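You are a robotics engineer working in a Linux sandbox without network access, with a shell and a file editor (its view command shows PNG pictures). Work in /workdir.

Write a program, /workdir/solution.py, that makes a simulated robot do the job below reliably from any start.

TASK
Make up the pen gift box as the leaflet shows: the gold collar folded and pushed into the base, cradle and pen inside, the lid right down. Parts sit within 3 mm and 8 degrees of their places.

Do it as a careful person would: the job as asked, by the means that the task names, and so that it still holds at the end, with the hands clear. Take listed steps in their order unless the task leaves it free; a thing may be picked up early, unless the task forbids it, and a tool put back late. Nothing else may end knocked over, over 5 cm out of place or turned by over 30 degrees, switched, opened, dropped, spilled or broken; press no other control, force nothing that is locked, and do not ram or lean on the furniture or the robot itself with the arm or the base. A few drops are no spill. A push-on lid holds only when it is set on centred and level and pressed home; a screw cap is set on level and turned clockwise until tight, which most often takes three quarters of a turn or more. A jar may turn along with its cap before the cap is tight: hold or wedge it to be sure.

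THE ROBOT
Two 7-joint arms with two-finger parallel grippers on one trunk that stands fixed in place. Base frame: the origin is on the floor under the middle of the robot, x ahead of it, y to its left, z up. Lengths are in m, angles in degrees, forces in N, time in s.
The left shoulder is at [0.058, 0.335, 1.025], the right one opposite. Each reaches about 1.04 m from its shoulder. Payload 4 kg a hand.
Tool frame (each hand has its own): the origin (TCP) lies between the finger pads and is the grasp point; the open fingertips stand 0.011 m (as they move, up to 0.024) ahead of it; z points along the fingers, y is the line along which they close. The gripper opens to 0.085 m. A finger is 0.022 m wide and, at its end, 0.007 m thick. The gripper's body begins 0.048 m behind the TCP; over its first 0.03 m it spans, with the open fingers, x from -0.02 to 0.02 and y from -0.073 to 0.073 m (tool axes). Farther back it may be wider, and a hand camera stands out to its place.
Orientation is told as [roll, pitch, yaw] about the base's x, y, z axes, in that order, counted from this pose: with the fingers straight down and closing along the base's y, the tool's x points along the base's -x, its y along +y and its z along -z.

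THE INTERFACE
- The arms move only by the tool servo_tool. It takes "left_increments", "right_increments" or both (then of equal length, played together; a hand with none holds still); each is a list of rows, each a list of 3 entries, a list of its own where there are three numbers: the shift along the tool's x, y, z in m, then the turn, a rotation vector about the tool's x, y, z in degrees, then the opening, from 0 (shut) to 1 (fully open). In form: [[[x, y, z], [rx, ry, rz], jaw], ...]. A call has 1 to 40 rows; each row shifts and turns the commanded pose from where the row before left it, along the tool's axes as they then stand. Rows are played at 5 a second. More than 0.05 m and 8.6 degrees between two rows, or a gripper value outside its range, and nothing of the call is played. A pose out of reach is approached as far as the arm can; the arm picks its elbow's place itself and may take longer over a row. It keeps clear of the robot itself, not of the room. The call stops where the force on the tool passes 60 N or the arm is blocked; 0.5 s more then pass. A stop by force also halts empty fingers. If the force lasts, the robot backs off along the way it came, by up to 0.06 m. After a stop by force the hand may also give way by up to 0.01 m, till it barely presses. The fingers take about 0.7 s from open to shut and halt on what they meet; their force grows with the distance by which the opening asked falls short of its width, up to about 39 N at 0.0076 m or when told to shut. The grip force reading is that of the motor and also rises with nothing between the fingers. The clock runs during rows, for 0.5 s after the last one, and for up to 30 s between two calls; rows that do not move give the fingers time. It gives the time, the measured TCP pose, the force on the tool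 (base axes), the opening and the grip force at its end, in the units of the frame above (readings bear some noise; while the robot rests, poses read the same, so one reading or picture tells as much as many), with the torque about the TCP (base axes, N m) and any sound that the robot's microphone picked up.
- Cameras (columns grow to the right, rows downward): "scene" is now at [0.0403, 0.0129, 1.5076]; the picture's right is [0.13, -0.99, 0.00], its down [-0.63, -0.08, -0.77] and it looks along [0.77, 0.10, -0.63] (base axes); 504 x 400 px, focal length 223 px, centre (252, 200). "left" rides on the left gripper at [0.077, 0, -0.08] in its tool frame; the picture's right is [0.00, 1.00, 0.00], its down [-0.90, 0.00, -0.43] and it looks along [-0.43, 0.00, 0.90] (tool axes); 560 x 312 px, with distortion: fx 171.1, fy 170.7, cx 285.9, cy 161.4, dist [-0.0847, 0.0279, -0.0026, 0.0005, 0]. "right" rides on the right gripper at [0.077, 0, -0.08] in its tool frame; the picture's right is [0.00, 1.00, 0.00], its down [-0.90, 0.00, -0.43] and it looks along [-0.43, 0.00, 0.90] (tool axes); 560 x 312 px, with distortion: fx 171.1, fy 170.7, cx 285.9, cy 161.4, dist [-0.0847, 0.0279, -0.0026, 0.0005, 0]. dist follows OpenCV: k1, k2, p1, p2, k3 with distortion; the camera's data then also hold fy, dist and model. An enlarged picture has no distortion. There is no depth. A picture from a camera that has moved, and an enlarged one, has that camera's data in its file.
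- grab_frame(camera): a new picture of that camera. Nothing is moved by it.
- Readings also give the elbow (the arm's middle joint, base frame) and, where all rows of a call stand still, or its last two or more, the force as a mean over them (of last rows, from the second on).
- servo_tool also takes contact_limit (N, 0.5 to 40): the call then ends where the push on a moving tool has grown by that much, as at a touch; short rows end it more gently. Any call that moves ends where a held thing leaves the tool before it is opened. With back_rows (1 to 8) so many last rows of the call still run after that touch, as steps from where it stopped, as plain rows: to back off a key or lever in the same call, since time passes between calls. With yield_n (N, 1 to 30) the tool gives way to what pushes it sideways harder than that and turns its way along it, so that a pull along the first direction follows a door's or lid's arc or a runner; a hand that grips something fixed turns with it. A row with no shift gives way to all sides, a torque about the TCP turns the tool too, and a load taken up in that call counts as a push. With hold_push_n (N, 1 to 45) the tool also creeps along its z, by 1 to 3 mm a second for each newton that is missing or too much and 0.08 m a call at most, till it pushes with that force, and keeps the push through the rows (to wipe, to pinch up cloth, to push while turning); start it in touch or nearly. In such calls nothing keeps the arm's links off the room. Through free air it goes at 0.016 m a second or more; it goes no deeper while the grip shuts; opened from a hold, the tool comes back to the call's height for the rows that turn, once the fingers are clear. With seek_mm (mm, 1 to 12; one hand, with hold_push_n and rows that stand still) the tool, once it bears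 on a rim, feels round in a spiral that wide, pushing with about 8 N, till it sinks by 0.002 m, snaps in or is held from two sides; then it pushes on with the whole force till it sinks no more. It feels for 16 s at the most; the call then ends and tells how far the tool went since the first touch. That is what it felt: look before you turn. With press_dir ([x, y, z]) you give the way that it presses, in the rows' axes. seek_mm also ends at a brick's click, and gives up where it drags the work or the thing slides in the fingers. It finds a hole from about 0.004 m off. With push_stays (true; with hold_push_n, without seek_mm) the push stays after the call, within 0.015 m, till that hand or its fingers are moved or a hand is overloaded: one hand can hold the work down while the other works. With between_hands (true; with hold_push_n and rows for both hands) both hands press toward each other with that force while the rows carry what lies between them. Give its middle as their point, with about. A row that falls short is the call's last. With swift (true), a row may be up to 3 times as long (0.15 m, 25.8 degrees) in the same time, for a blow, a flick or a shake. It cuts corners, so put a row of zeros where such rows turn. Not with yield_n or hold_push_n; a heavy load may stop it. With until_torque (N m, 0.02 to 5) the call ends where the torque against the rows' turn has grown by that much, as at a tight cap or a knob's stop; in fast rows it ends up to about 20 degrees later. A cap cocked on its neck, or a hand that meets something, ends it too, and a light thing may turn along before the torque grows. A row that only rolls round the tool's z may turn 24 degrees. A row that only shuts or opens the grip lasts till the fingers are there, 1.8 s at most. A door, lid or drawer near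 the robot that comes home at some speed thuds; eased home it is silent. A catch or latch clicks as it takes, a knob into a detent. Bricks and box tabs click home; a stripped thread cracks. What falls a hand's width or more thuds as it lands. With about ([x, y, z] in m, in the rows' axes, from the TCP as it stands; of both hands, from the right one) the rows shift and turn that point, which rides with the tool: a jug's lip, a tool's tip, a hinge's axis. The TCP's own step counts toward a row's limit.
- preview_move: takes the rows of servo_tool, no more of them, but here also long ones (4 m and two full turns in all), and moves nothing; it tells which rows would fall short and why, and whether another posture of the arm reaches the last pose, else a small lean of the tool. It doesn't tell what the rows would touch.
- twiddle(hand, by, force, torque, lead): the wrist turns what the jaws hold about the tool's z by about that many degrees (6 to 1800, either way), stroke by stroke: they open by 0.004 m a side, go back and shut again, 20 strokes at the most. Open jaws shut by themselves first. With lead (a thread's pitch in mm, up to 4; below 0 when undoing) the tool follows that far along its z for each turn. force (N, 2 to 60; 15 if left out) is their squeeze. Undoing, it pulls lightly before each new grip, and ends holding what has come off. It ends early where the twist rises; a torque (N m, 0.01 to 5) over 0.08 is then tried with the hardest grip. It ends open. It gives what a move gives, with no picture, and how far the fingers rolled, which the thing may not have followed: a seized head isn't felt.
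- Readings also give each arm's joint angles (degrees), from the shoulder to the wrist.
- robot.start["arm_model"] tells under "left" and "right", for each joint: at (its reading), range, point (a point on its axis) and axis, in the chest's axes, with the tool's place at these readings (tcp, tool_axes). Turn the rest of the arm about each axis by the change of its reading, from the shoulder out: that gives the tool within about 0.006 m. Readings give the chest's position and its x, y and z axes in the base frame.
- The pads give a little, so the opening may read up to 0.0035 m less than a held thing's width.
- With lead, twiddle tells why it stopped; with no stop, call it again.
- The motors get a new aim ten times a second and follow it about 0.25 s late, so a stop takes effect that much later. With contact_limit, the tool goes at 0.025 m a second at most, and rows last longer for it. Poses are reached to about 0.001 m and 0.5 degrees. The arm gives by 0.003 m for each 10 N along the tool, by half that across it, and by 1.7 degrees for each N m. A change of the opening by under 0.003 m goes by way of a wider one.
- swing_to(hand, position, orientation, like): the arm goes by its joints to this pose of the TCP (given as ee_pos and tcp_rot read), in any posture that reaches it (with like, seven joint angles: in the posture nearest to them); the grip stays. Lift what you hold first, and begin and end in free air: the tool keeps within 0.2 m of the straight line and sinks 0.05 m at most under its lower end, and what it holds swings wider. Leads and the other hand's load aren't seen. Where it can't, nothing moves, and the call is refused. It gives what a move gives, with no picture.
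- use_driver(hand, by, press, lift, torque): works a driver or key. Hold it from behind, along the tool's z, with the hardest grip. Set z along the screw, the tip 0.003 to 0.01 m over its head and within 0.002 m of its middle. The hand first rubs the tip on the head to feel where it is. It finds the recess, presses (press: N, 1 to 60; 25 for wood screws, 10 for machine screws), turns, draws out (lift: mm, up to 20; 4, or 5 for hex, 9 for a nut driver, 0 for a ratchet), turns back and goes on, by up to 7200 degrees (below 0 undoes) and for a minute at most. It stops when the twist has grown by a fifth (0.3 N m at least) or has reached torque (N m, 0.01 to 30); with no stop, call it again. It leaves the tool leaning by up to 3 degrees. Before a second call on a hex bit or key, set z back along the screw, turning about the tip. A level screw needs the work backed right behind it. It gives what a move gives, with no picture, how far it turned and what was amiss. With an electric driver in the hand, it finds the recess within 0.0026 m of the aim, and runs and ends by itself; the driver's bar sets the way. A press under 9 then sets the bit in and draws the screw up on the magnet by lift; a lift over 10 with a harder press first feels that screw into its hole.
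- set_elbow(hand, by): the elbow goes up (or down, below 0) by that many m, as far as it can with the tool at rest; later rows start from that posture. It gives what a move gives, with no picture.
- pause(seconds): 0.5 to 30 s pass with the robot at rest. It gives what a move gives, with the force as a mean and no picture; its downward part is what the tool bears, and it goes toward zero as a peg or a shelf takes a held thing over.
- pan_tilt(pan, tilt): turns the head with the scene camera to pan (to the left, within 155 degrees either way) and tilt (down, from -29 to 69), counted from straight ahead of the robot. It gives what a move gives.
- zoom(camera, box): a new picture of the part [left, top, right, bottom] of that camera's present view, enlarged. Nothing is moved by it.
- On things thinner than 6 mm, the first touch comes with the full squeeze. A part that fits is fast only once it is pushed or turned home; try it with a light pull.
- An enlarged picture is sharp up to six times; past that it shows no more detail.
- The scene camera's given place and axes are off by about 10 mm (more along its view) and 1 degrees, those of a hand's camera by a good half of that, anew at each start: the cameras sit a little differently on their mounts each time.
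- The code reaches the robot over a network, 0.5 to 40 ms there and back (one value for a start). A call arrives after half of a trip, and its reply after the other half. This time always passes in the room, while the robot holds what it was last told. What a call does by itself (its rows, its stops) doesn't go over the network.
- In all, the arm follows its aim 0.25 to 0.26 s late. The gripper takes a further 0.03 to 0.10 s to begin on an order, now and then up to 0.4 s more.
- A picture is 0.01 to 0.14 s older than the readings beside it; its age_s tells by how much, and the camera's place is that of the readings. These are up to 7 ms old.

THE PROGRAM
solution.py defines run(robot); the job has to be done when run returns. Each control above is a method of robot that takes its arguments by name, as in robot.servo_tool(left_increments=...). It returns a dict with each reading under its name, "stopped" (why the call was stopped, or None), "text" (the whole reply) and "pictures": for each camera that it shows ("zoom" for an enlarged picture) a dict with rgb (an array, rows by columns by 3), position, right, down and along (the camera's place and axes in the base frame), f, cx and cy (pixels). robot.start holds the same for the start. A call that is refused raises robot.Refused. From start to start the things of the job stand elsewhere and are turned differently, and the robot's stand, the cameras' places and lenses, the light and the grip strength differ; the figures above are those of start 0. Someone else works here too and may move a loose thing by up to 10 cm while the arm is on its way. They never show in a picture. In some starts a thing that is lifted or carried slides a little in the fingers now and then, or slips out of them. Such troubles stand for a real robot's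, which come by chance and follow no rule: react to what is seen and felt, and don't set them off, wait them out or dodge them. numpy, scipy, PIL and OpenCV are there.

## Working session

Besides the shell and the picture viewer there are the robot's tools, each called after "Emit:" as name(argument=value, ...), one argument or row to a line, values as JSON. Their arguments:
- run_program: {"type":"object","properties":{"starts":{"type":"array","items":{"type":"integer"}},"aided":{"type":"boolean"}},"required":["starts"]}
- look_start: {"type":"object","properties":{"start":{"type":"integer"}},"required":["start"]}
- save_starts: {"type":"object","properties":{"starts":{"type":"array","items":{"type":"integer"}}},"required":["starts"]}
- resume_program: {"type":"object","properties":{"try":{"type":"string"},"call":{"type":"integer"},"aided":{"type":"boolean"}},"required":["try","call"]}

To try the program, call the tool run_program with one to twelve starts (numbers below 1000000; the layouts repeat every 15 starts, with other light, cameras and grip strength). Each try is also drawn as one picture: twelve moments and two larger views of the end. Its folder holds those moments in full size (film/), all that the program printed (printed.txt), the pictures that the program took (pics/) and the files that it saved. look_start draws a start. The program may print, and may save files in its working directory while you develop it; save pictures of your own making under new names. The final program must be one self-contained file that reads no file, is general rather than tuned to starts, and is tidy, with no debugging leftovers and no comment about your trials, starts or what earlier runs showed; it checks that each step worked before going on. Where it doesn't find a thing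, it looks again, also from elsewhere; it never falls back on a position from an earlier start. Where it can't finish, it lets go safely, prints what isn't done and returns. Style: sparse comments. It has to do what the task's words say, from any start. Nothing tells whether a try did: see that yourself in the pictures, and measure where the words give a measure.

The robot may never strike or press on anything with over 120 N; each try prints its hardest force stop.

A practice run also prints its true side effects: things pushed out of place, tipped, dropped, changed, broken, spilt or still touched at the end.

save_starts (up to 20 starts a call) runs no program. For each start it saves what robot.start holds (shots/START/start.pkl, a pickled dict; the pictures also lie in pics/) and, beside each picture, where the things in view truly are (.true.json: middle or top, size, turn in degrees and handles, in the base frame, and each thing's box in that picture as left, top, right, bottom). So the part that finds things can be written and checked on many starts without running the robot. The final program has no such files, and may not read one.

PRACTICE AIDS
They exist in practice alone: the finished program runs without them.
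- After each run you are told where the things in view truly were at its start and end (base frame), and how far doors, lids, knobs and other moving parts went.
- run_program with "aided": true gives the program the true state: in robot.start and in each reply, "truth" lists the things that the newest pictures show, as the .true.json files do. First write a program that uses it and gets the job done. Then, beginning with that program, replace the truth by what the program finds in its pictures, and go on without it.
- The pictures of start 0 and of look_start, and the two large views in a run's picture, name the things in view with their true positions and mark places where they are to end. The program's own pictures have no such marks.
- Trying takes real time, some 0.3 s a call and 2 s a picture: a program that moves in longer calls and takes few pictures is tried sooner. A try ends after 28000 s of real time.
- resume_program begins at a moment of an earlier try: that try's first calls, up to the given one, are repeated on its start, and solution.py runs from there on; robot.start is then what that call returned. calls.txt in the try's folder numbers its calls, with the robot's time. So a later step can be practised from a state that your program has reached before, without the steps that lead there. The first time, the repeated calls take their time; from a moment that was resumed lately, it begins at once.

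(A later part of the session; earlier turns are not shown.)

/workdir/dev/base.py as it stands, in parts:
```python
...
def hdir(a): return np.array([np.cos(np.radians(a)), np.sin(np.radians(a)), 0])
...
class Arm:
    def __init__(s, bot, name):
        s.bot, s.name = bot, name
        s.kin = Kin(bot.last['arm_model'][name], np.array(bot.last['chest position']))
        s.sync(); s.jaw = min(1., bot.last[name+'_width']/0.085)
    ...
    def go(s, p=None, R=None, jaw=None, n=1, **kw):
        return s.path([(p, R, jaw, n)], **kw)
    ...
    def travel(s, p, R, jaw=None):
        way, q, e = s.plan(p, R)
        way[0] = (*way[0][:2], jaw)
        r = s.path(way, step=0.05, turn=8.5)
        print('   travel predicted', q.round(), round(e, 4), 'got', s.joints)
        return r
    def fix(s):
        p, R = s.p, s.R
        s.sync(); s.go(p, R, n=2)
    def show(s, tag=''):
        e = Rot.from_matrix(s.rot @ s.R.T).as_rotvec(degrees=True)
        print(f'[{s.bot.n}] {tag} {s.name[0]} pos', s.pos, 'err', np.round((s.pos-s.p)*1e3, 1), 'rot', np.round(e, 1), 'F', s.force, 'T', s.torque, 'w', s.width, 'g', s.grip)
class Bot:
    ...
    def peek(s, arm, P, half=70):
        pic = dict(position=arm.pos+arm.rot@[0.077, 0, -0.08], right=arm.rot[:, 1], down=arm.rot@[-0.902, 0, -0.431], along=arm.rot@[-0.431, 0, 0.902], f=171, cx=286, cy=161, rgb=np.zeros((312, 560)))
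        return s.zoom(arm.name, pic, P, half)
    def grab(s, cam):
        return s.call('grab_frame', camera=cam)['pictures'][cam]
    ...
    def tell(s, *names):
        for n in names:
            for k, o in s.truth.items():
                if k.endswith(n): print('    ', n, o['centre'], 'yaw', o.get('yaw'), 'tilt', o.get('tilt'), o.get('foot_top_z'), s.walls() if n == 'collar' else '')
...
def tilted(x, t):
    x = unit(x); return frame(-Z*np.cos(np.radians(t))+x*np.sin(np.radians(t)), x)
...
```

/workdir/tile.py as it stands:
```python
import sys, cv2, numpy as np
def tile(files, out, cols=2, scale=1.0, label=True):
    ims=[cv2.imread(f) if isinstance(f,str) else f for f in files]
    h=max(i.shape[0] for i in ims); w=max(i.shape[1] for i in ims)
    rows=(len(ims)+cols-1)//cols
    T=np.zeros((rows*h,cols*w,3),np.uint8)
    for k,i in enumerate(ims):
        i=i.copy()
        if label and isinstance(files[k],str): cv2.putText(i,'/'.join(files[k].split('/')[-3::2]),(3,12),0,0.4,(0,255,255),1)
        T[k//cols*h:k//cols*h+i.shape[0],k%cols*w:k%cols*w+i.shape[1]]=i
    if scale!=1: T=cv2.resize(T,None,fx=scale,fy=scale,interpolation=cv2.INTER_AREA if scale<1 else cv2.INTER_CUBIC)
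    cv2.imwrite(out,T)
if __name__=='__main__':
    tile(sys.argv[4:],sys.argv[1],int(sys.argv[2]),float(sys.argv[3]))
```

```bash
cd /workdir; head -58 runs/008_start1/printed.txt | cut -c1-190 | grep -v 'travel pred' | tail -n +5; python3 tile.py /tmp/a.png 3 1 $(ls runs/008_start1/pics/*.png | tail -n +4); tail -3 runs/008_start1/calls.txt
```

```text
[18]  l pos [0.5989 0.1022 0.8952] err [-1.1 -0.8  0.6] rot [-0.3 -0.1 -0.2] F [-0.5  0.3  0.5] T [0.01 0.02 0.  ] w 0.0471 g 20.7
     collar [0.599, 0.0, 0.881] yaw -90.0 tilt 3 [0.875, 0.886] {'left': -3.7, 'front': -0.0, 'back': -0.0, 'right': -0.0}
[20]  r pos [ 0.5555 -0.1305  0.8852] err [ 1.5 -0.5  0.2] rot [0.3 0.  0.2] F [ 0.  -0.4 -0.9] T [ 0.02 -0.03 -0.01] w 0.0381 g 0.1
[24] pinch r pos [ 0.5531 -0.0881  0.8841] err [-0.9 -0.1 -0.9] rot [ 0.1 -0.  -0.2] F [0.1 0.2 0.6] T [ 0.03  0.01 -0.02] w 0.0014 g 21.8
[25]  r pos [ 0.581  -0.088   0.9033] err [-1.2  0.  -1.4] rot [ 0.2 -0.2  0.1] F [-0.8 -0.7 -0.3] T [ 0.06 -0.02  0.03] w 0.0014 g 22.5
     collar [0.599, 0.0, 0.885] yaw -90.0 tilt 0 [0.884, 0.886] {'left': -0.6, 'front': 109.5, 'back': -0.0, 'right': -8.1}
     collar [0.598, 0.0, 0.881] yaw -90.0 tilt 3 [0.875, 0.886] {'left': -3.6, 'front': 54.4, 'back': -0.0, 'right': -1.4}
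[32] pinch r pos [ 0.6463 -0.088   0.8853] err [0.3 0.  0.3] rot [-0.  -0.   0.3] F [-0.3 -0.4 -0.4] T [ 0.   -0.02  0.01] w 0.0014 g 21.8
[33]  r pos [ 0.618  -0.0883  0.9045] err [ 0.2 -0.3 -0.2] rot [0.2 0.1 0.3] F [ 0.  -0.2  0.3] T [ 0.09  0.08 -0.07] w 0.0014 g 21.8
     collar [0.6, 0.0, 0.885] yaw -90.0 tilt 1 [0.883, 0.886] {'left': -0.9, 'front': 54.3, 'back': 109.9, 'right': -4.6}
     collar [0.6, 0.0, 0.88] yaw -90.0 tilt 4 [0.873, 0.886] {'left': -4.3, 'front': 54.3, 'back': 60.0, 'right': -1.4}
[41] tab 2 r pos [ 0.6001 -0.1152  0.8858] err [0.1 0.8 0.8] rot [-0.2 -0.1  0.1] F [ 0.  -0.1  0.5] T [ 0.01  0.03 -0.01] w 0.0018 g 22.4
     collar [0.6, 0.0, 0.886] yaw -90.0 tilt 0 [0.885, 0.886] {'left': -0.1, 'front': 54.3, 'back': 60.0, 'right': 0.2}
     collar [0.6, 0.0, 0.878] yaw -90.0 tilt 5 [0.87, 0.886] {'left': -0.2, 'front': 54.3, 'back': 60.0, 'right': -4.9}
     collar [0.6, -0.001, 0.878] yaw -90.0 tilt 5 [0.87, 0.886] {'left': -0.2, 'front': 54.3, 'back': 60.0, 'right': -4.9}
[47] tab 1 l pos [0.6006 0.1163 0.8853] err [0.6 0.3 0.3] rot [-0.2 -0.3  0.1] F [-0.6  0.4  0.8] T [0.02 0.01 0.  ] w 0.0015 g 21.0
     collar [0.6, 0.0, 0.885] yaw -90.0 tilt 0 [0.885, 0.886] {'left': -0.1, 'front': 54.3, 'back': 60.0, 'right': 0.2}
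[48]  l pos [0.5997 0.1029 0.9112] err [-0.3  1.4 -1.7] rot [ 0.1 -0.1  0.1] F [-0.4  0.9  0.5] T [ 0.   -0.08  0.01] w 0.0015 g 22.1
[48]  r pos [ 0.5982 -0.0668  0.9159] err [-1.8  0.8  0.1] rot [-0.3 -0.2 -0. ] F [-0.7 -0.1 -0.4] T [ 0.    0.07 -0.01] w 0.0018 g 22.1
     collar [0.598, 0.001, 0.884] yaw -90.0 tilt 1 [0.882, 0.887] {'left': 56.0, 'front': 54.3, 'back': 60.0, 'right': 114.4}
[4.6, 41.6, -1.0, 82.1, -40.5, 59.6, 16.8] [42.1, 58.3, 18.6, 41.9, 6.0, 94.1, -30.4]
[50]  l pos [0.5993 0.0681 0.9151] err [-0.7  0.5 -0.7] rot [0.2 0.1 0.3] F [0.9 0.9 0.2] T [0.01 0.26 0.18] w 0.0015 g 21.7
[50]  r pos [ 0.5995 -0.1008  0.9147] err [-0.5  0.7  1.8] rot [-0.1 -0.4 -0.2] F [-1.2 -0.6  0.5] T [-0.07 -0.24 -0.08] w 0.0018 g 21.9
     collar [0.598, 0.001, 0.885] yaw -90.0 tilt 1 [0.883, 0.888] {'left': 116.4, 'front': 54.3, 'back': 60.0, 'right': 54.0}
[44.0, 59.2, 26.4, 41.5, -0.4, 94.5, -27.6] [0.8, 41.6, -8.0, 82.0, -35.5, 57.3, 13.2]
[51]  l pos [0.5998 0.1008 0.9149] err [-0.2  1.8  0.5] rot [ 0.2 -0.2  0.4] F [0.2 2.1 1.1] T [ 0.09 -0.01  0.15] w 0.0015 g 22.0
[51]  r pos [ 0.5995 -0.098   0.9158] err [-0.5  1.   1.4] rot [-0.1 -0.   0.1] F [-0.3 -1.8  0.1] T [-0.08  0.01 -0.07] w 0.0018 g 22.1
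     collar [0.599, 0.001, 0.886] yaw -90.0 tilt 1 [0.884, 0.888] {'left': 61.1, 'front': 54.3, 'back': 60.0, 'right': 59.5}
[8.9, 40.5, 1.8, 80.4, -36.1, 59.9, 10.9] [5.3, 40.9, -5.0, 79.6, -31.1, 58.7, 7.4]
     collar [0.597, 0.016, 0.835] yaw -91.0 tilt 36 [0.786, 0.885] {'left': 23.9, 'front': 54.2, 'back': 60.0, 'right': 59.2}
     collar [0.553, -0.021, 0.774] yaw -90.0 tilt 7 [0.764, 0.785] {'left': 53.1, 'front': 54.2, 'back': 60.0, 'right': 59.1}
     base [0.555, -0.022, 0.752] yaw 90.0 tilt 0 [0.74, 0.764] 
[57]  l pos [0.5549 0.0781 0.8149] err [-0.1  1.1  1.5] rot [ 0.1 -0.2  0. ] F [0.2 0.7 0.1] T [0.03 0.02 0.  ] w 0.0015 g 22.0
     collar [0.553, -0.021, 0.764] yaw -90.0 tilt 1 [0.763, 0.765] {'left': 60.0, 'front': 54.2, 'back': 60.0, 'right': 59.1}
     base [0.555, -0.022, 0.752] yaw 90.0 tilt 0 [0.74, 0.764] 
[58]  l pos [0.5557 0.0785 0.7942] err [0.7 1.5 0.8] rot [ 0.1 -0.1  0. ] F [ 0.2  0.4 -1.2] T [-0.03  0.01  0.01] w 0.0015 g 21.7
     collar [0.554, -0.022, 0.763] yaw -90.0 tilt 1 [0.761, 0.764] {'left': 56.2, 'front': 54.2, 'back': 60.0, 'right': 59.1}
     base [0.555, -0.022, 0.752] yaw 90.0 tilt 0 [0.74, 0.764] 
     collar [0.554, -0.022, 0.763] yaw -90.0 tilt 1 [0.761, 0.764] {'left': 56.2, 'front': 54.2, 'back': 60.0, 'right': 59.1}
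     base [0.555, -0.022, 0.752] yaw 90.0 tilt 0 [0.74, 0.764] 
     collar [0.554, -0.022, 0.763] yaw -90.0 tilt 1 [0.761, 0.764] {'left': 56.2, 'front': 54.2, 'back': 60.0, 'right': 59.1}
     base [0.555, -0.022, 0.752] yaw 90.0 tilt 0 [0.74, 0.764] 
[64]  l pos [ 0.5556 -0.0227  0.7863] err [ 0.6 -0.7  1.3] rot [ 0.1  0.1 -0.1] F [ 0.3  0.4 -0.2] T [ 0.05 -0.01 -0.01] w 0.0772 g 0.1
[65] 0.778 l pos [ 0.5558 -0.0225  0.7794] err [ 0.8 -0.5  1.4] rot [ 0.1  0.1 -0.1] F [-0.4  0.4 -0.8] T [ 0.    0.   -0.02] w 0.0772 g 0.1
     collar [0.554, -0.022, 0.763] yaw -90.0 tilt 1 [0.761, 0.764] {'left': 56.2, 'front': 54.2, 'back': 60.0, 'right': 59.1}
[66] 0.775 l pos [ 0.5551 -0.0219  0.7768] err [0.1 0.1 1.8] rot [ 0.1  0.1 -0.1] F [ 0.4 -0.3  1.6] T [ 0.03  0.06 -0.02] w 0.0772 g 0.6
     collar [0.553, -0.021, 0.762] yaw -90.0 tilt 1 [0.761, 0.764] {'left': 56.2, 'front': 54.2, 'back': 60.0, 'right': 59.1}
78 147.1 s servo_tool
79 147.1 s zoom
80 147.1 s zoom
```

View /tmp/a.png

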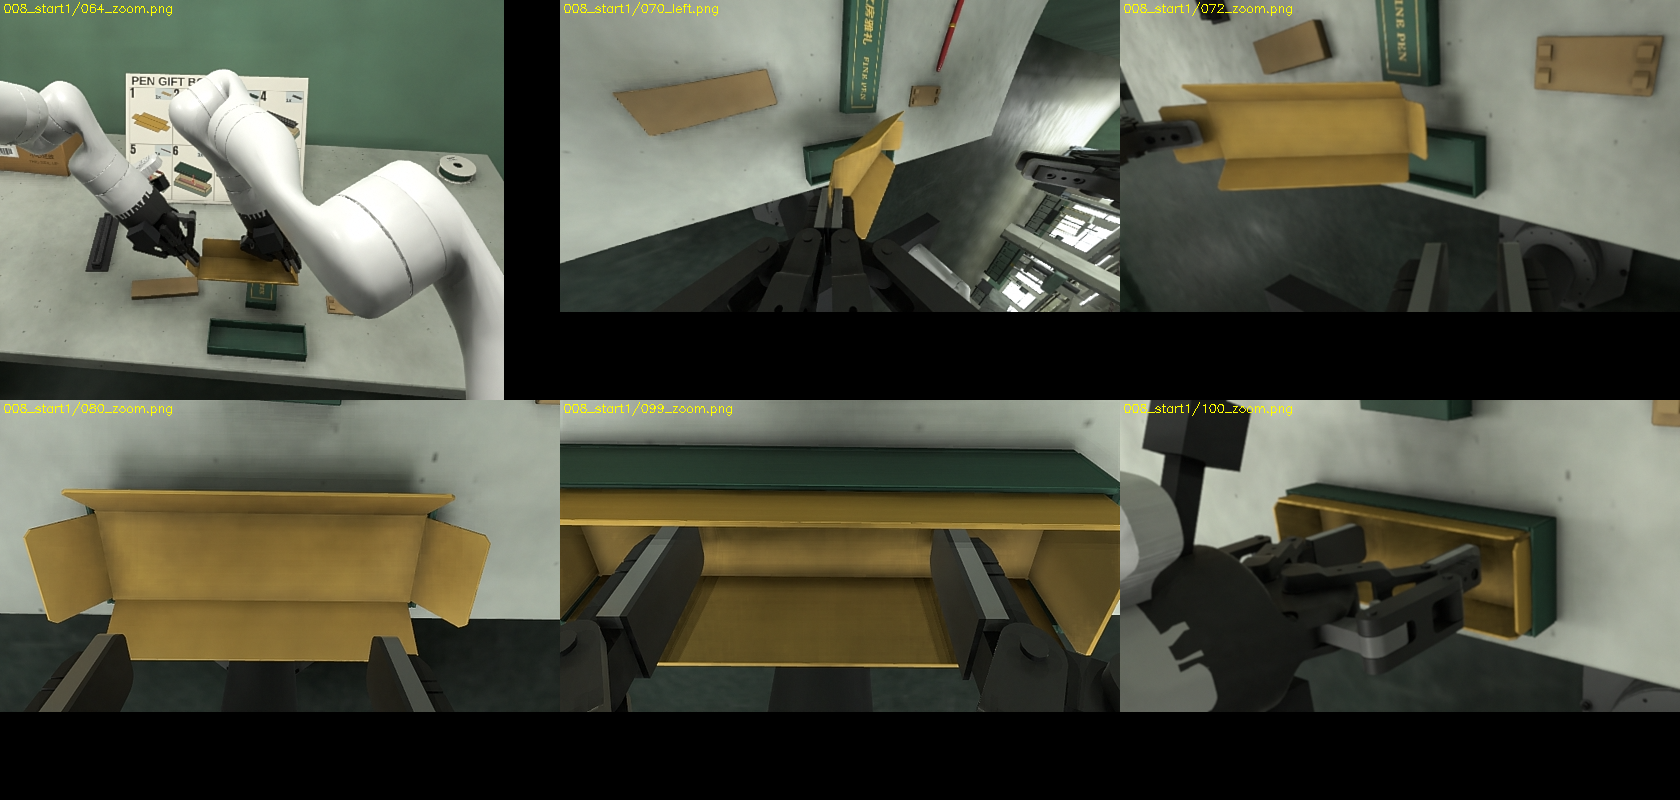

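```bash
cd /workdir; python3 - <<'EOF'
import pickle
st=pickle.load(open('shots/1/start.pkl','rb'))
open('dev/model.py','w').write('MODEL = '+repr(st['arm_model'])+'\n')
EOF
cat > dev/e7.py <<'EOF'
def run(robot):
    b = Bot(robot, MODEL); L, R = b.L, b.Rt
    T = b.truth
    L.go(L.p+Z*0.03, jaw=1); L.go([0.554, -0.02, 0.88]); R.go([0.5, -0.3, 0.98])
    b.peek(L, [0.554, -0.02, 0.76], 110)
    c = np.array([0.771, 0.315, 0.751]); u = hdir(5)
    G = tilted(u, 15)
    L.travel(c+Z*0.10, G, 0.5); b.peek(L, c, 130)
    L.go(c+Z*0.05-u*0.09, tilted(u, 0)); b.peek(L, c-u*0.08, 60)
    p = c.copy(); p[2] = 0.7745
    L.go(p+Z*0.03, G); L.go(p, step=0.015); L.go(jaw=0, n=8); L.show('cradle'); b.tell('cradle')
    L.go(p+Z*0.06, step=0.02); b.tell('cradle'); b.grab('left')
    W = np.array([0.554, -0.0203, 0.7745+0.0045])
    L.travel(W+Z*0.05, tilted(-Y, 15)); L.fix(); L.show(); b.tell('cradle', 'base')
    b.peek(R, W, 60); b.grab('left')
    L.go(W, step=0.005, contact_limit=5); L.show(); b.tell('cradle', 'base')
    L.go(jaw=(L.width+0.007)/0.085, n=4); L.go(L.p+Z*0.08, step=0.02); b.tell('cradle', 'collar', 'base')
    L.travel(W+Z*0.07, tilted(X, 0), 1); b.peek(L, W-Z*0.02, 130)
    L.go([0.55, 0.3, 0.95])
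    c = np.array([0.764, -0.237, 0.746]); u = hdir(-12)
    G = tilted(u, 15); p = c.copy(); p[2] = 0.7685
    R.travel(c+Z*0.09, G, 0.4); b.peek(R, c, 130)
    R.go(p, step=0.015); R.go(jaw=0, n=8); R.show('pen'); b.tell('pen')
    R.go(p+Z*0.06, step=0.02); b.tell('pen'); b.grab('right')
    W = np.array([0.554, -0.0203, 0.7685+0.012])
    R.travel(W+Z*0.04, tilted(Y, 15)); R.fix(); R.show(); b.tell('pen')
    R.go(W, step=0.005, contact_limit=3); R.show(); b.tell('pen')
    R.go(jaw=(R.width+0.007)/0.085, n=4); R.go(R.p+Z*0.08, step=0.02); b.tell('pen', 'cradle', 'collar', 'base')
    R.travel(W+Z*0.07, tilted(X, 0), 1); b.peek(R, W-Z*0.02, 130)
    c = np.array([0.715, -0.032, 0.75]); u = hdir(-3)
    G = tilted(u, 15); p = c.copy(); p[2] = 0.767
    R.travel(c+Z*0.09, G, 1); b.peek(R, c, 130)
    R.go(p, step=0.015); R.go(jaw=0.052/0.085, n=6); R.show('lid'); b.tell('lid')
    R.go(p+Z*0.06, step=0.02); b.tell('lid'); b.grab('right')
    W = np.array([0.554, -0.0203, 0.767+0.024])
    R.travel(W+Z*0.04, tilted(Y, 15)); R.fix(); R.show(); b.tell('lid')
    L.travel([0.50, 0.2, 0.86], tilted([0.2, -1, 0], 55))
    b.peek(L, W, 70)
    for z in np.arange(0.016, -0.004, -0.002):
        R.go(W+Z*z, n=2); R.show(round(z, 3)); b.tell('lid', 'collar')
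        if R.force[2] > 25: break
    b.peek(L, W, 70)
EOF
cat dev/base.py dev/model.py dev/e7.py > solution.py
```

```text
(no output)
```

Emit:
resume_program(
  try="008_start1",
  call=78,
  aided=true,
)

```text
start 1: the program ran to its end; ended at 225 s after 57 calls; force stops 0; side effects: pb lid is still touched; picture: runs/009_start1/film.png
truly, at the start (base frame, m): pen box base middle [0.817, 0.106, 0.752], turned 122.0 degrees; gold card collar middle [0.658, 0.16, 0.753], turned -80.0 degrees; velvet pen cradle middle [0.771, 0.315, 0.751], turned -175.0 degrees; lacquer pen middle [0.764, -0.237, 0.746], turned -12.0 degrees; pen box lid middle [0.715, -0.032, 0.75], turned 177.0 degrees; pen rest middle [0.65, -0.2, 0.745], turned -90.0 degrees; gold card collar left wall middle [0.641, 0.258, 0.753], turned to -0.0 degrees (shut 90.0, open 0.0); gold card collar front wall middle [0.617, 0.153, 0.753], turned to -0.0 degrees (shut 90.0, open 0.0); gold card collar back wall middle [0.699, 0.168, 0.753], turned to -0.0 degrees (shut 90.0, open 0.0); gold card collar right wall middle [0.675, 0.063, 0.753], turned to -0.0 degrees (shut 90.0, open 0.0)
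truly, at the end (base frame, m): pen box base middle [0.554, -0.021, 0.752], turned 90.0 degrees; velvet pen cradle middle [0.555, -0.021, 0.755], turned 90.0 degrees; pen box lid middle [0.554, -0.021, 0.774], turned -90.0 degrees; gold card collar front wall middle [0.529, -0.021, 0.76], turned to 87.7 degrees (shut 90.0, open 0.0); wooden block middle [0.658, 0.16, 0.746], turned -80.0 degrees; pen rest middle [0.65, -0.2, 0.745], turned -90.0 degrees
truly, parts that move: gold card collar left wall turns from 90 (shut) to 0 (open) degrees: -0 at the start, -5.5 to 116.4 on the way, 89.9 at the end; gold card collar front wall turns from 90 (shut) to 0 (open) degrees: -0 at the start, -0 to 109.5 on the way, 87.7 at the end; gold card collar back wall turns from 90 (shut) to 0 (open) degrees: -0 at the start, -0 to 109.9 on the way, 90.8 at the end; gold card collar right wall turns from 90 (shut) to 0 (open) degrees: -0 at the start, -8.1 to 114.4 on the way, 88.3 at the end
 lid [0.554, -0.021, 0.786] yaw -90.0 tilt 0 [0.776, 0.796] 
     collar [0.555, -0.021, 0.744] yaw -90.0 tilt 0 [0.743, 0.744] {'back': 89.0, 'front': 87.1, 'right': 87.9, 'left': 88.8}
[50] 0.01 r pos [ 0.5547 -0.0212  0.8015] err [ 0.7 -0.9  0.5] rot [0.1 0.  0.1] F [-0.6 -0.2  3.6] T [-0.08  0.05 -0.04] w 0.0581 g 17.4
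     lid [0.555, -0.021, 0.785] yaw -90.0 tilt 0 [0.775, 0.795] 
     collar [0.555, -0.021, 0.744] yaw -90.0 tilt 0 [0.743, 0.744] {'back': 89.2, 'front': 87.4, 'right': 87.9, 'left': 88.8}
[51] 0.008 r pos [ 0.5545 -0.0211  0.8013] err [ 0.5 -0.8  2.3] rot [ 0.  -0.1  0.1] F [-0.2  0.   4.7] T [-0.11 -0.01 -0.06] w 0.0581 g 17.6
     lid [0.555, -0.021, 0.785] yaw -90.0 tilt 0 [0.775, 0.795] 
     collar [0.555, -0.02, 0.744] yaw -90.0 tilt 0 [0.743, 0.744] {'back': 89.5, 'front': 87.4, 'right': 87.9, 'left': 89.2}
[52] 0.006 r pos [ 0.5547 -0.021   0.801 ] err [ 0.7 -0.7  4. ] rot [ 0.  -0.1  0.2] F [-0.3 -0.6  7.6] T [-0.17  0.08 -0.06] w 0.0581 g 18.1
     lid [0.555, -0.021, 0.785] yaw -90.0 tilt 0 [0.775, 0.795] 
     collar [0.555, -0.02, 0.743] yaw -90.0 tilt 0 [0.743, 0.744] {'back': 89.8, 'front': 87.9, 'right': 88.3, 'left': 89.7}
[53] 0.004 r pos [ 0.5542 -0.0212  0.7938] err [ 0.2 -0.9 -1.2] rot [0.1 0.1 0.2] F [ 0.1 -0.3  0.8] T [-0.02 -0.04 -0.02] w 0.0581 g 17.8
     lid [0.554, -0.021, 0.777] yaw -90.0 tilt 0 [0.767, 0.787] 
     collar [0.555, -0.02, 0.744] yaw -90.0 tilt 0 [0.743, 0.744] {'back': 91.4, 'front': 87.1, 'right': 88.1, 'left': 90.1}
[54] 0.002 r pos [ 0.5545 -0.0213  0.7919] err [ 0.5 -1.  -1.1] rot [0.2 0.  0.2] F [-0.1  0.4  1. ] T [ 0.   -0.02 -0.07] w 0.0581 g 17.5
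     lid [0.555, -0.021, 0.775] yaw -90.0 tilt 0 [0.765, 0.786] 
     collar [0.555, -0.02, 0.744] yaw -90.0 tilt 0 [0.743, 0.744] {'back': 90.8, 'front': 87.6, 'right': 88.3, 'left': 90.0}
[55] 0.0 r pos [ 0.5539 -0.0213  0.7903] err [-0.1 -1.  -0.7] rot [0.1 0.  0.3] F [ 1.2 -0.8  1.3] T [-0.07 -0.01  0.03] w 0.0581 g 18.0
     lid [0.554, -0.021, 0.774] yaw -90.0 tilt 0 [0.764, 0.784] 
     collar [0.555, -0.021, 0.744] yaw -90.0 tilt 0 [0.743, 0.744] {'back': 90.8, 'front': 87.7, 'right': 88.3, 'left': 90.0}
[56] -0.002 r pos [ 0.5539 -0.0213  0.7902] err [-0.1 -1.   1.2] rot [-0.   0.1  0.2] F [-1.2 -0.6  5.4] T [-0.01  0.07  0.  ] w 0.0581 g 16.9
     lid [0.554, -0.021, 0.774] yaw -90.0 tilt 0 [0.764, 0.784] 
     collar [0.555, -0.021, 0.744] yaw -90.0 tilt 0 [0.743, 0.744] {'back': 90.8, 'front': 87.7, 'right': 88.3, 'left': 89.9}
```

```bash
cd /workdir; head -48 runs/009_start1/printed.txt | cut -c1-190 | grep -v 'travel pred' ; python3 tile.py /tmp/a.png 3 1 $(ls runs/009_start1/pics/*.png | tail -n 13)
```

```text
[11] cradle l pos [0.7691 0.3163 0.7748] err [-1.9  1.3  0.3] rot [0.2 0.3 0.1] F [ 0.1 -0.5 -0.4] T [ 0.02  0.02 -0.01] w 0.0181 g 27.9
     cradle [0.77, 0.316, 0.751] yaw -175.0 tilt 0 [0.74, 0.762] 
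     cradle [0.771, 0.317, 0.81] yaw -175.0 tilt 0 [0.799, 0.821] 
[15]  l pos [ 0.5552 -0.021   0.8295] err [ 1.2 -0.7  0.5] rot [0.1 0.4 0.2] F [ 0.   0.2 -0.3] T [-0.03  0.    0.  ] w 0.0181 g 27.5
     cradle [0.555, -0.022, 0.805] yaw 90.0 tilt 1 [0.794, 0.817] 
     base [0.554, -0.02, 0.752] yaw 90.0 tilt 0 [0.74, 0.764] 
  stopped: stopped in row 6 (left hand): the force on the tool changed by as much as was asked; the commanded pose now lies on the row's line, as far along as the tool got []
[18]  l pos [ 0.5549 -0.0207  0.8094] err [0. 0. 0.] rot [0. 0. 0.] F [-0.4 -0.3 -0.1] T [ 0.01 -0.04 -0.01] w 0.0181 g 28.2
     cradle [0.555, -0.022, 0.786] yaw 90.0 tilt 1 [0.772, 0.799] 
     base [0.554, -0.021, 0.752] yaw 90.0 tilt 0 [0.74, 0.764] 
     cradle [0.555, -0.021, 0.755] yaw 90.0 tilt 0 [0.744, 0.766] 
     collar [0.554, -0.021, 0.744] yaw -90.0 tilt 0 [0.743, 0.744] {'back': 88.5, 'front': 87.6, 'right': 88.1, 'left': 88.6}
     base [0.554, -0.021, 0.752] yaw 90.0 tilt 0 [0.74, 0.764] 
[27] pen r pos [ 0.7618 -0.2381  0.769 ] err [-2.2 -1.1  0.5] rot [ 0.1 -0.  -0.2] F [-0.2 -0.8  1.4] T [0.   0.02 0.01] w 0.0118 g 29.1
     pen [0.764, -0.238, 0.746] yaw -12.0 tilt 33 [0.738, 0.754] 
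     pen [0.765, -0.238, 0.805] yaw -12.0 tilt 33 [0.796, 0.813] 
[31]  r pos [ 0.5549 -0.0198  0.8203] err [ 0.9  0.5 -0.2] rot [ 0.  -0.3 -0.1] F [-0.6 -0.5 -0.1] T [ 0.03 -0.02  0.  ] w 0.0118 g 28.8
     pen [0.555, -0.018, 0.795] yaw 90.0 tilt 34 [0.785, 0.805] 
  stopped: stopped in row 8 (right hand): the force on the tool changed by as much as was asked; the commanded pose now lies on the row's line, as far along as the tool got []
[32]  r pos [ 0.5553 -0.0204  0.7928] err [0. 0. 0.] rot [0. 0. 0.] F [-1.   0.5  0.5] T [ 0.04 -0.01  0.01] w 0.0118 g 29.0
     pen [0.555, -0.018, 0.768] yaw 90.0 tilt 34 [0.758, 0.779] 
     pen [0.556, -0.018, 0.768] yaw 90.0 tilt 34 [0.757, 0.779] 
     cradle [0.556, -0.021, 0.755] yaw 90.0 tilt 0 [0.744, 0.766] 
     collar [0.555, -0.021, 0.744] yaw -90.0 tilt 0 [0.743, 0.744] {'back': 89.0, 'front': 87.1, 'right': 87.9, 'left': 88.8}
     base [0.555, -0.021, 0.752] yaw 90.0 tilt 0 [0.74, 0.764] 
[40] lid r pos [ 0.7154 -0.0318  0.7664] err [ 0.4  0.2 -0.6] rot [ 0.1 -0.   0.1] F [-0.4 -0.2 -0.9] T [-0.05  0.07  0.  ] w 0.0581 g 17.5
     lid [0.716, -0.032, 0.75] yaw 177.0 tilt 0 [0.74, 0.76] 
     lid [0.716, -0.031, 0.81] yaw 177.0 tilt 0 [0.8, 0.82] 
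[44]  r pos [ 0.5537 -0.0209  0.8301] err [-0.3 -0.6 -0.9] rot [0.2 0.1 0.2] F [-0.2 -0.4 -1.5] T [ 0.03 -0.03 -0.01] w 0.0581 g 17.7
     lid [0.554, -0.021, 0.814] yaw -90.0 tilt 0 [0.803, 0.824] 
[47] 0.016 r pos [ 0.5538 -0.0207  0.8053] err [-0.2 -0.4 -1.7] rot [0.2 0.1 0.2] F [ 0.2  0.  -0.5] T [-0.06 -0.02 -0.01] w 0.0581 g 17.1
     lid [0.554, -0.02, 0.789] yaw -90.0 tilt 0 [0.779, 0.799] 
     collar [0.555, -0.021, 0.744] yaw -90.0 tilt 0 [0.743, 0.744] {'back': 89.0, 'front': 87.1, 'right': 87.9, 'left': 88.8}
[48] 0.014 r pos [ 0.5541 -0.0206  0.8035] err [ 0.1 -0.3 -1.5] rot [0.2 0.1 0.2] F [-0.9 -0.5 -0.2] T [-0.01  0.02 -0.03] w 0.0581 g 17.4
     lid [0.554, -0.02, 0.787] yaw -90.0 tilt 0 [0.777, 0.797] 
     collar [0.555, -0.021, 0.744] yaw -90.0 tilt 0 [0.743, 0.744] {'back': 89.0, 'front': 87.1, 'right': 87.9, 'left': 88.8}
[49] 0.012 r pos [ 0.5543 -0.0216  0.8024] err [ 0.3 -1.3 -0.6] rot [0.2 0.1 0.2] F [-0.6  0.3 -0.2] T [-0.01  0.01 -0.01] w 0.0581 g 17.3
     lid [0.554, -0.021, 0.786] yaw -90.0 tilt 0 [0.776, 0.796] 
     collar [0.555, -0.021, 0.744] yaw -90.0 tilt 0 [0.743, 0.744] {'back': 89.0, 'front': 87.1, 'right': 87.9, 'left': 88.8}
```

View /tmp/a.png

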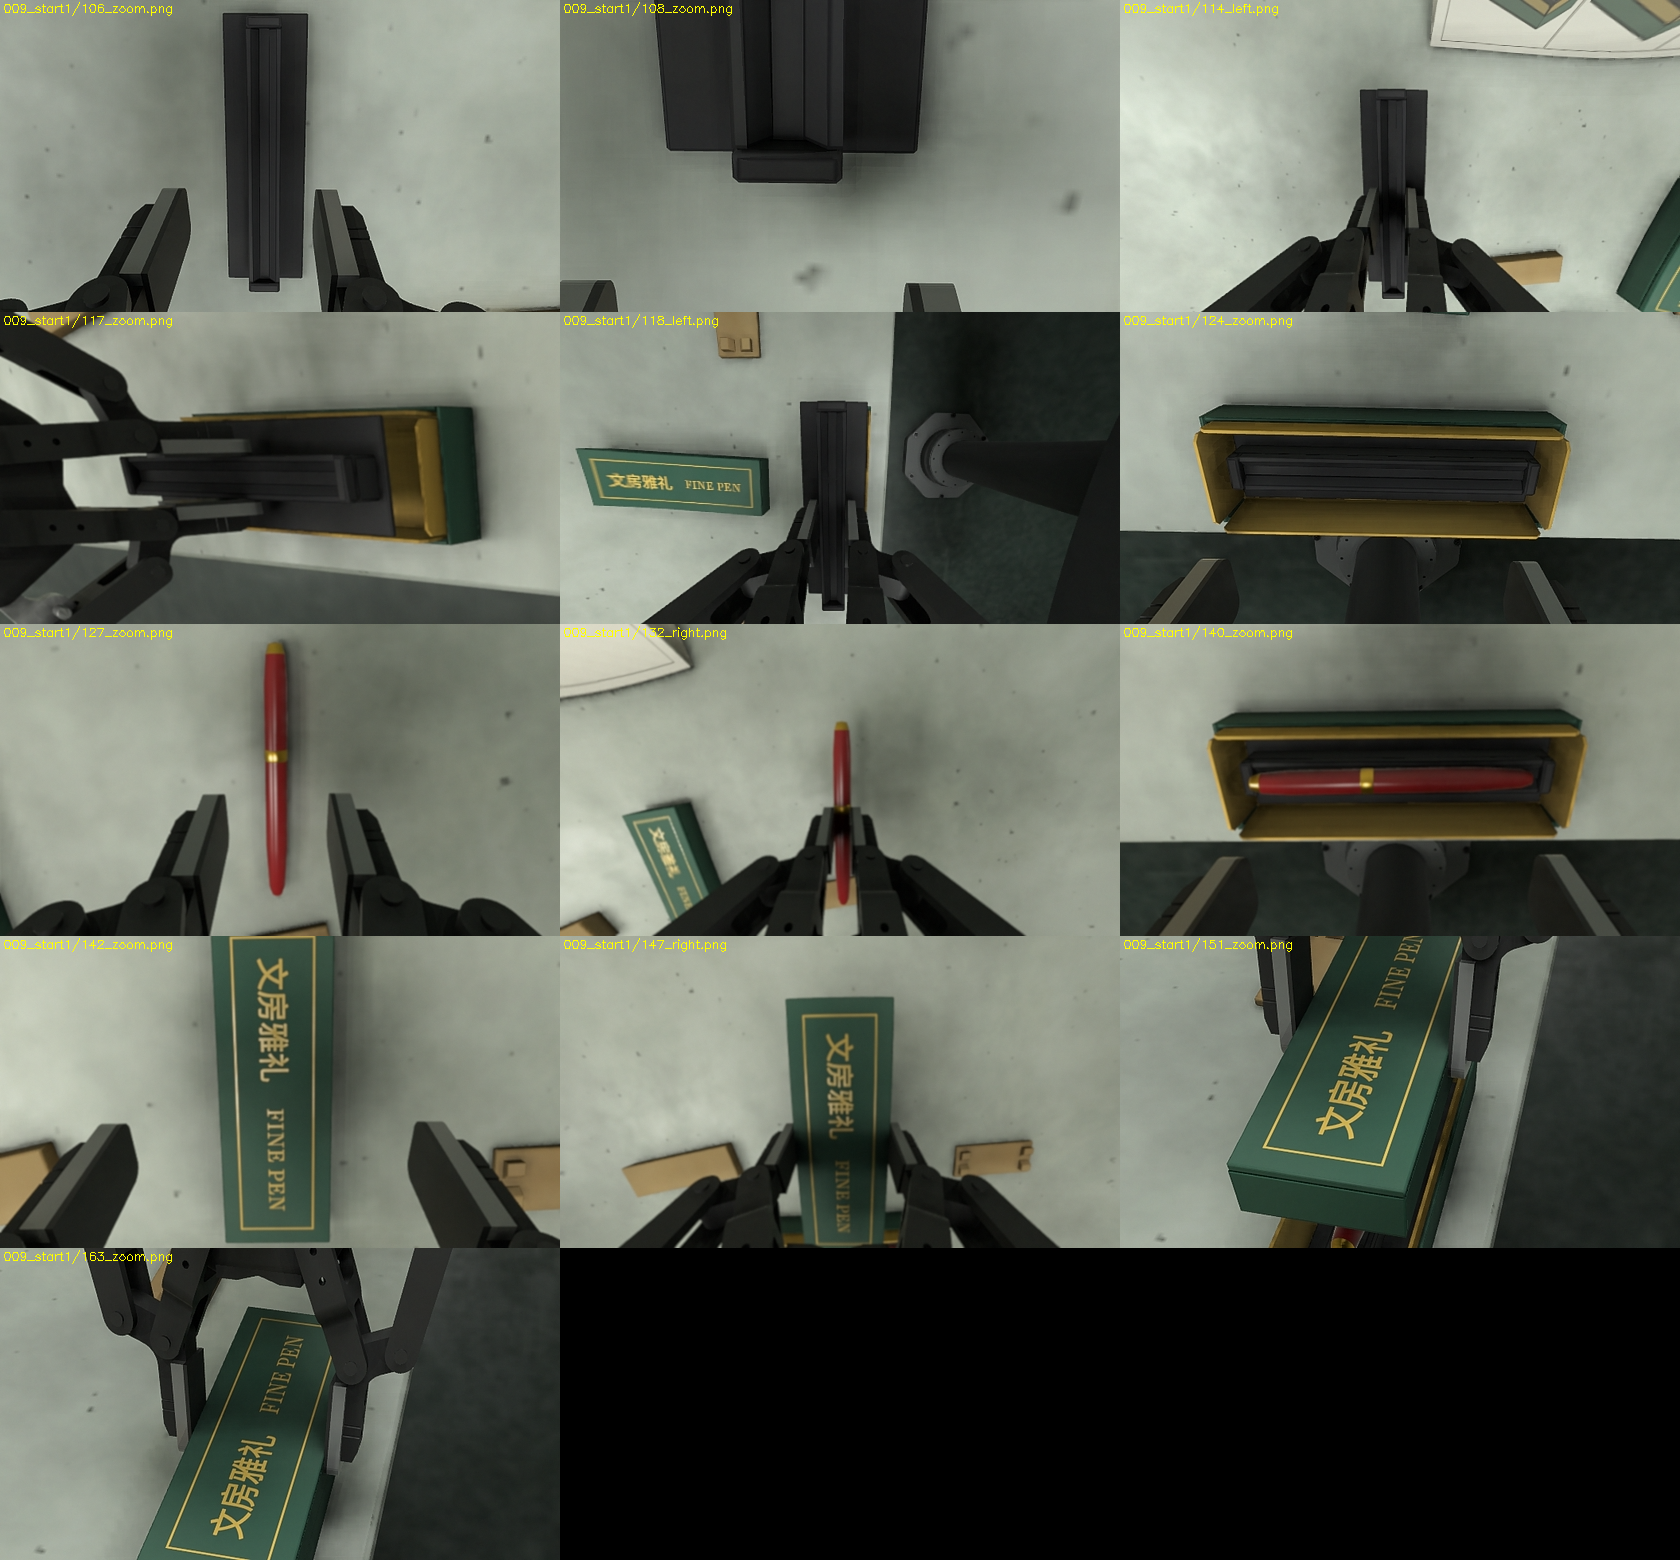

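```bash
cd /workdir; python3 - <<'EOF'
import cv2, numpy as np
from tile import tile
def g(f,k=3.5,s=1.5):
    im=cv2.imread(f).astype(np.float32)
    return cv2.resize(np.clip(im*k,0,255).astype(np.uint8),None,fx=s,fy=s,interpolation=cv2.INTER_CUBIC)
d='runs/009_start1/pics/'
lf=cv2.imread('runs/002_start0/pics/003_zoom.png')[200:400,230:460]
lf=cv2.resize(np.clip(lf.astype(float)*1.8,0,255).astype(np.uint8),None,fx=2.3,fy=2.3,interpolation=cv2.INTER_CUBIC)
tile([g(d+'108_zoom.png'),g(d+'117_zoom.png'),g(d+'140_zoom.png',2.5),lf],'/tmp/a.png',2)
EOF
cat > dev/e8.py <<'EOF'
def run(robot):
    b = Bot(robot, MODEL); L, R = b.L, b.Rt
    T = b.truth
    W = np.array([0.556, -0.021, 0.766])
    R.travel(W+Z*0.06, tilted(Y, 0), 0); R.go(n=3)
    for y in [0.0, 0.05, -0.05]:
        R.go(W+Z*0.045+Y*y); R.fix()
        R.go(W+Z*0.015+Y*y, step=0.002, contact_limit=3); R.show(); b.tell('pen'); 
        R.go(R.p-Z*0.005, n=3); R.show(); b.tell('pen', 'cradle'); print(T['lacquer pen'])
        R.go(W+Z*0.045+Y*y); b.tell('pen')
    R.travel(W+Z*0.06, tilted(X, 0), 1); b.peek(R, W+Y*0.06, 50); b.peek(R, W-Y*0.06, 50)
EOF
cat dev/base.py dev/model.py dev/e8.py > solution.py; grep -n zoom runs/009_start1/calls.txt; head -3 runs/009_start1/calls.txt
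```

```text
49:49 109.2 s zoom
56:56 119.7 s zoom
62:62 128.9 s zoom
82:82 151.0 s zoom
84:84 154.6 s zoom
86:86 156.5 s zoom
94:94 167.6 s zoom
100:100 176.5 s zoom
103:103 181.8 s zoom
114:114 200.7 s zoom
116:116 202.2 s zoom
124:124 215.6 s zoom
135:135 225.1 s zoom
1 1.6 s servo_tool
2 5.4 s servo_tool
3 7.4 s servo_tool
```

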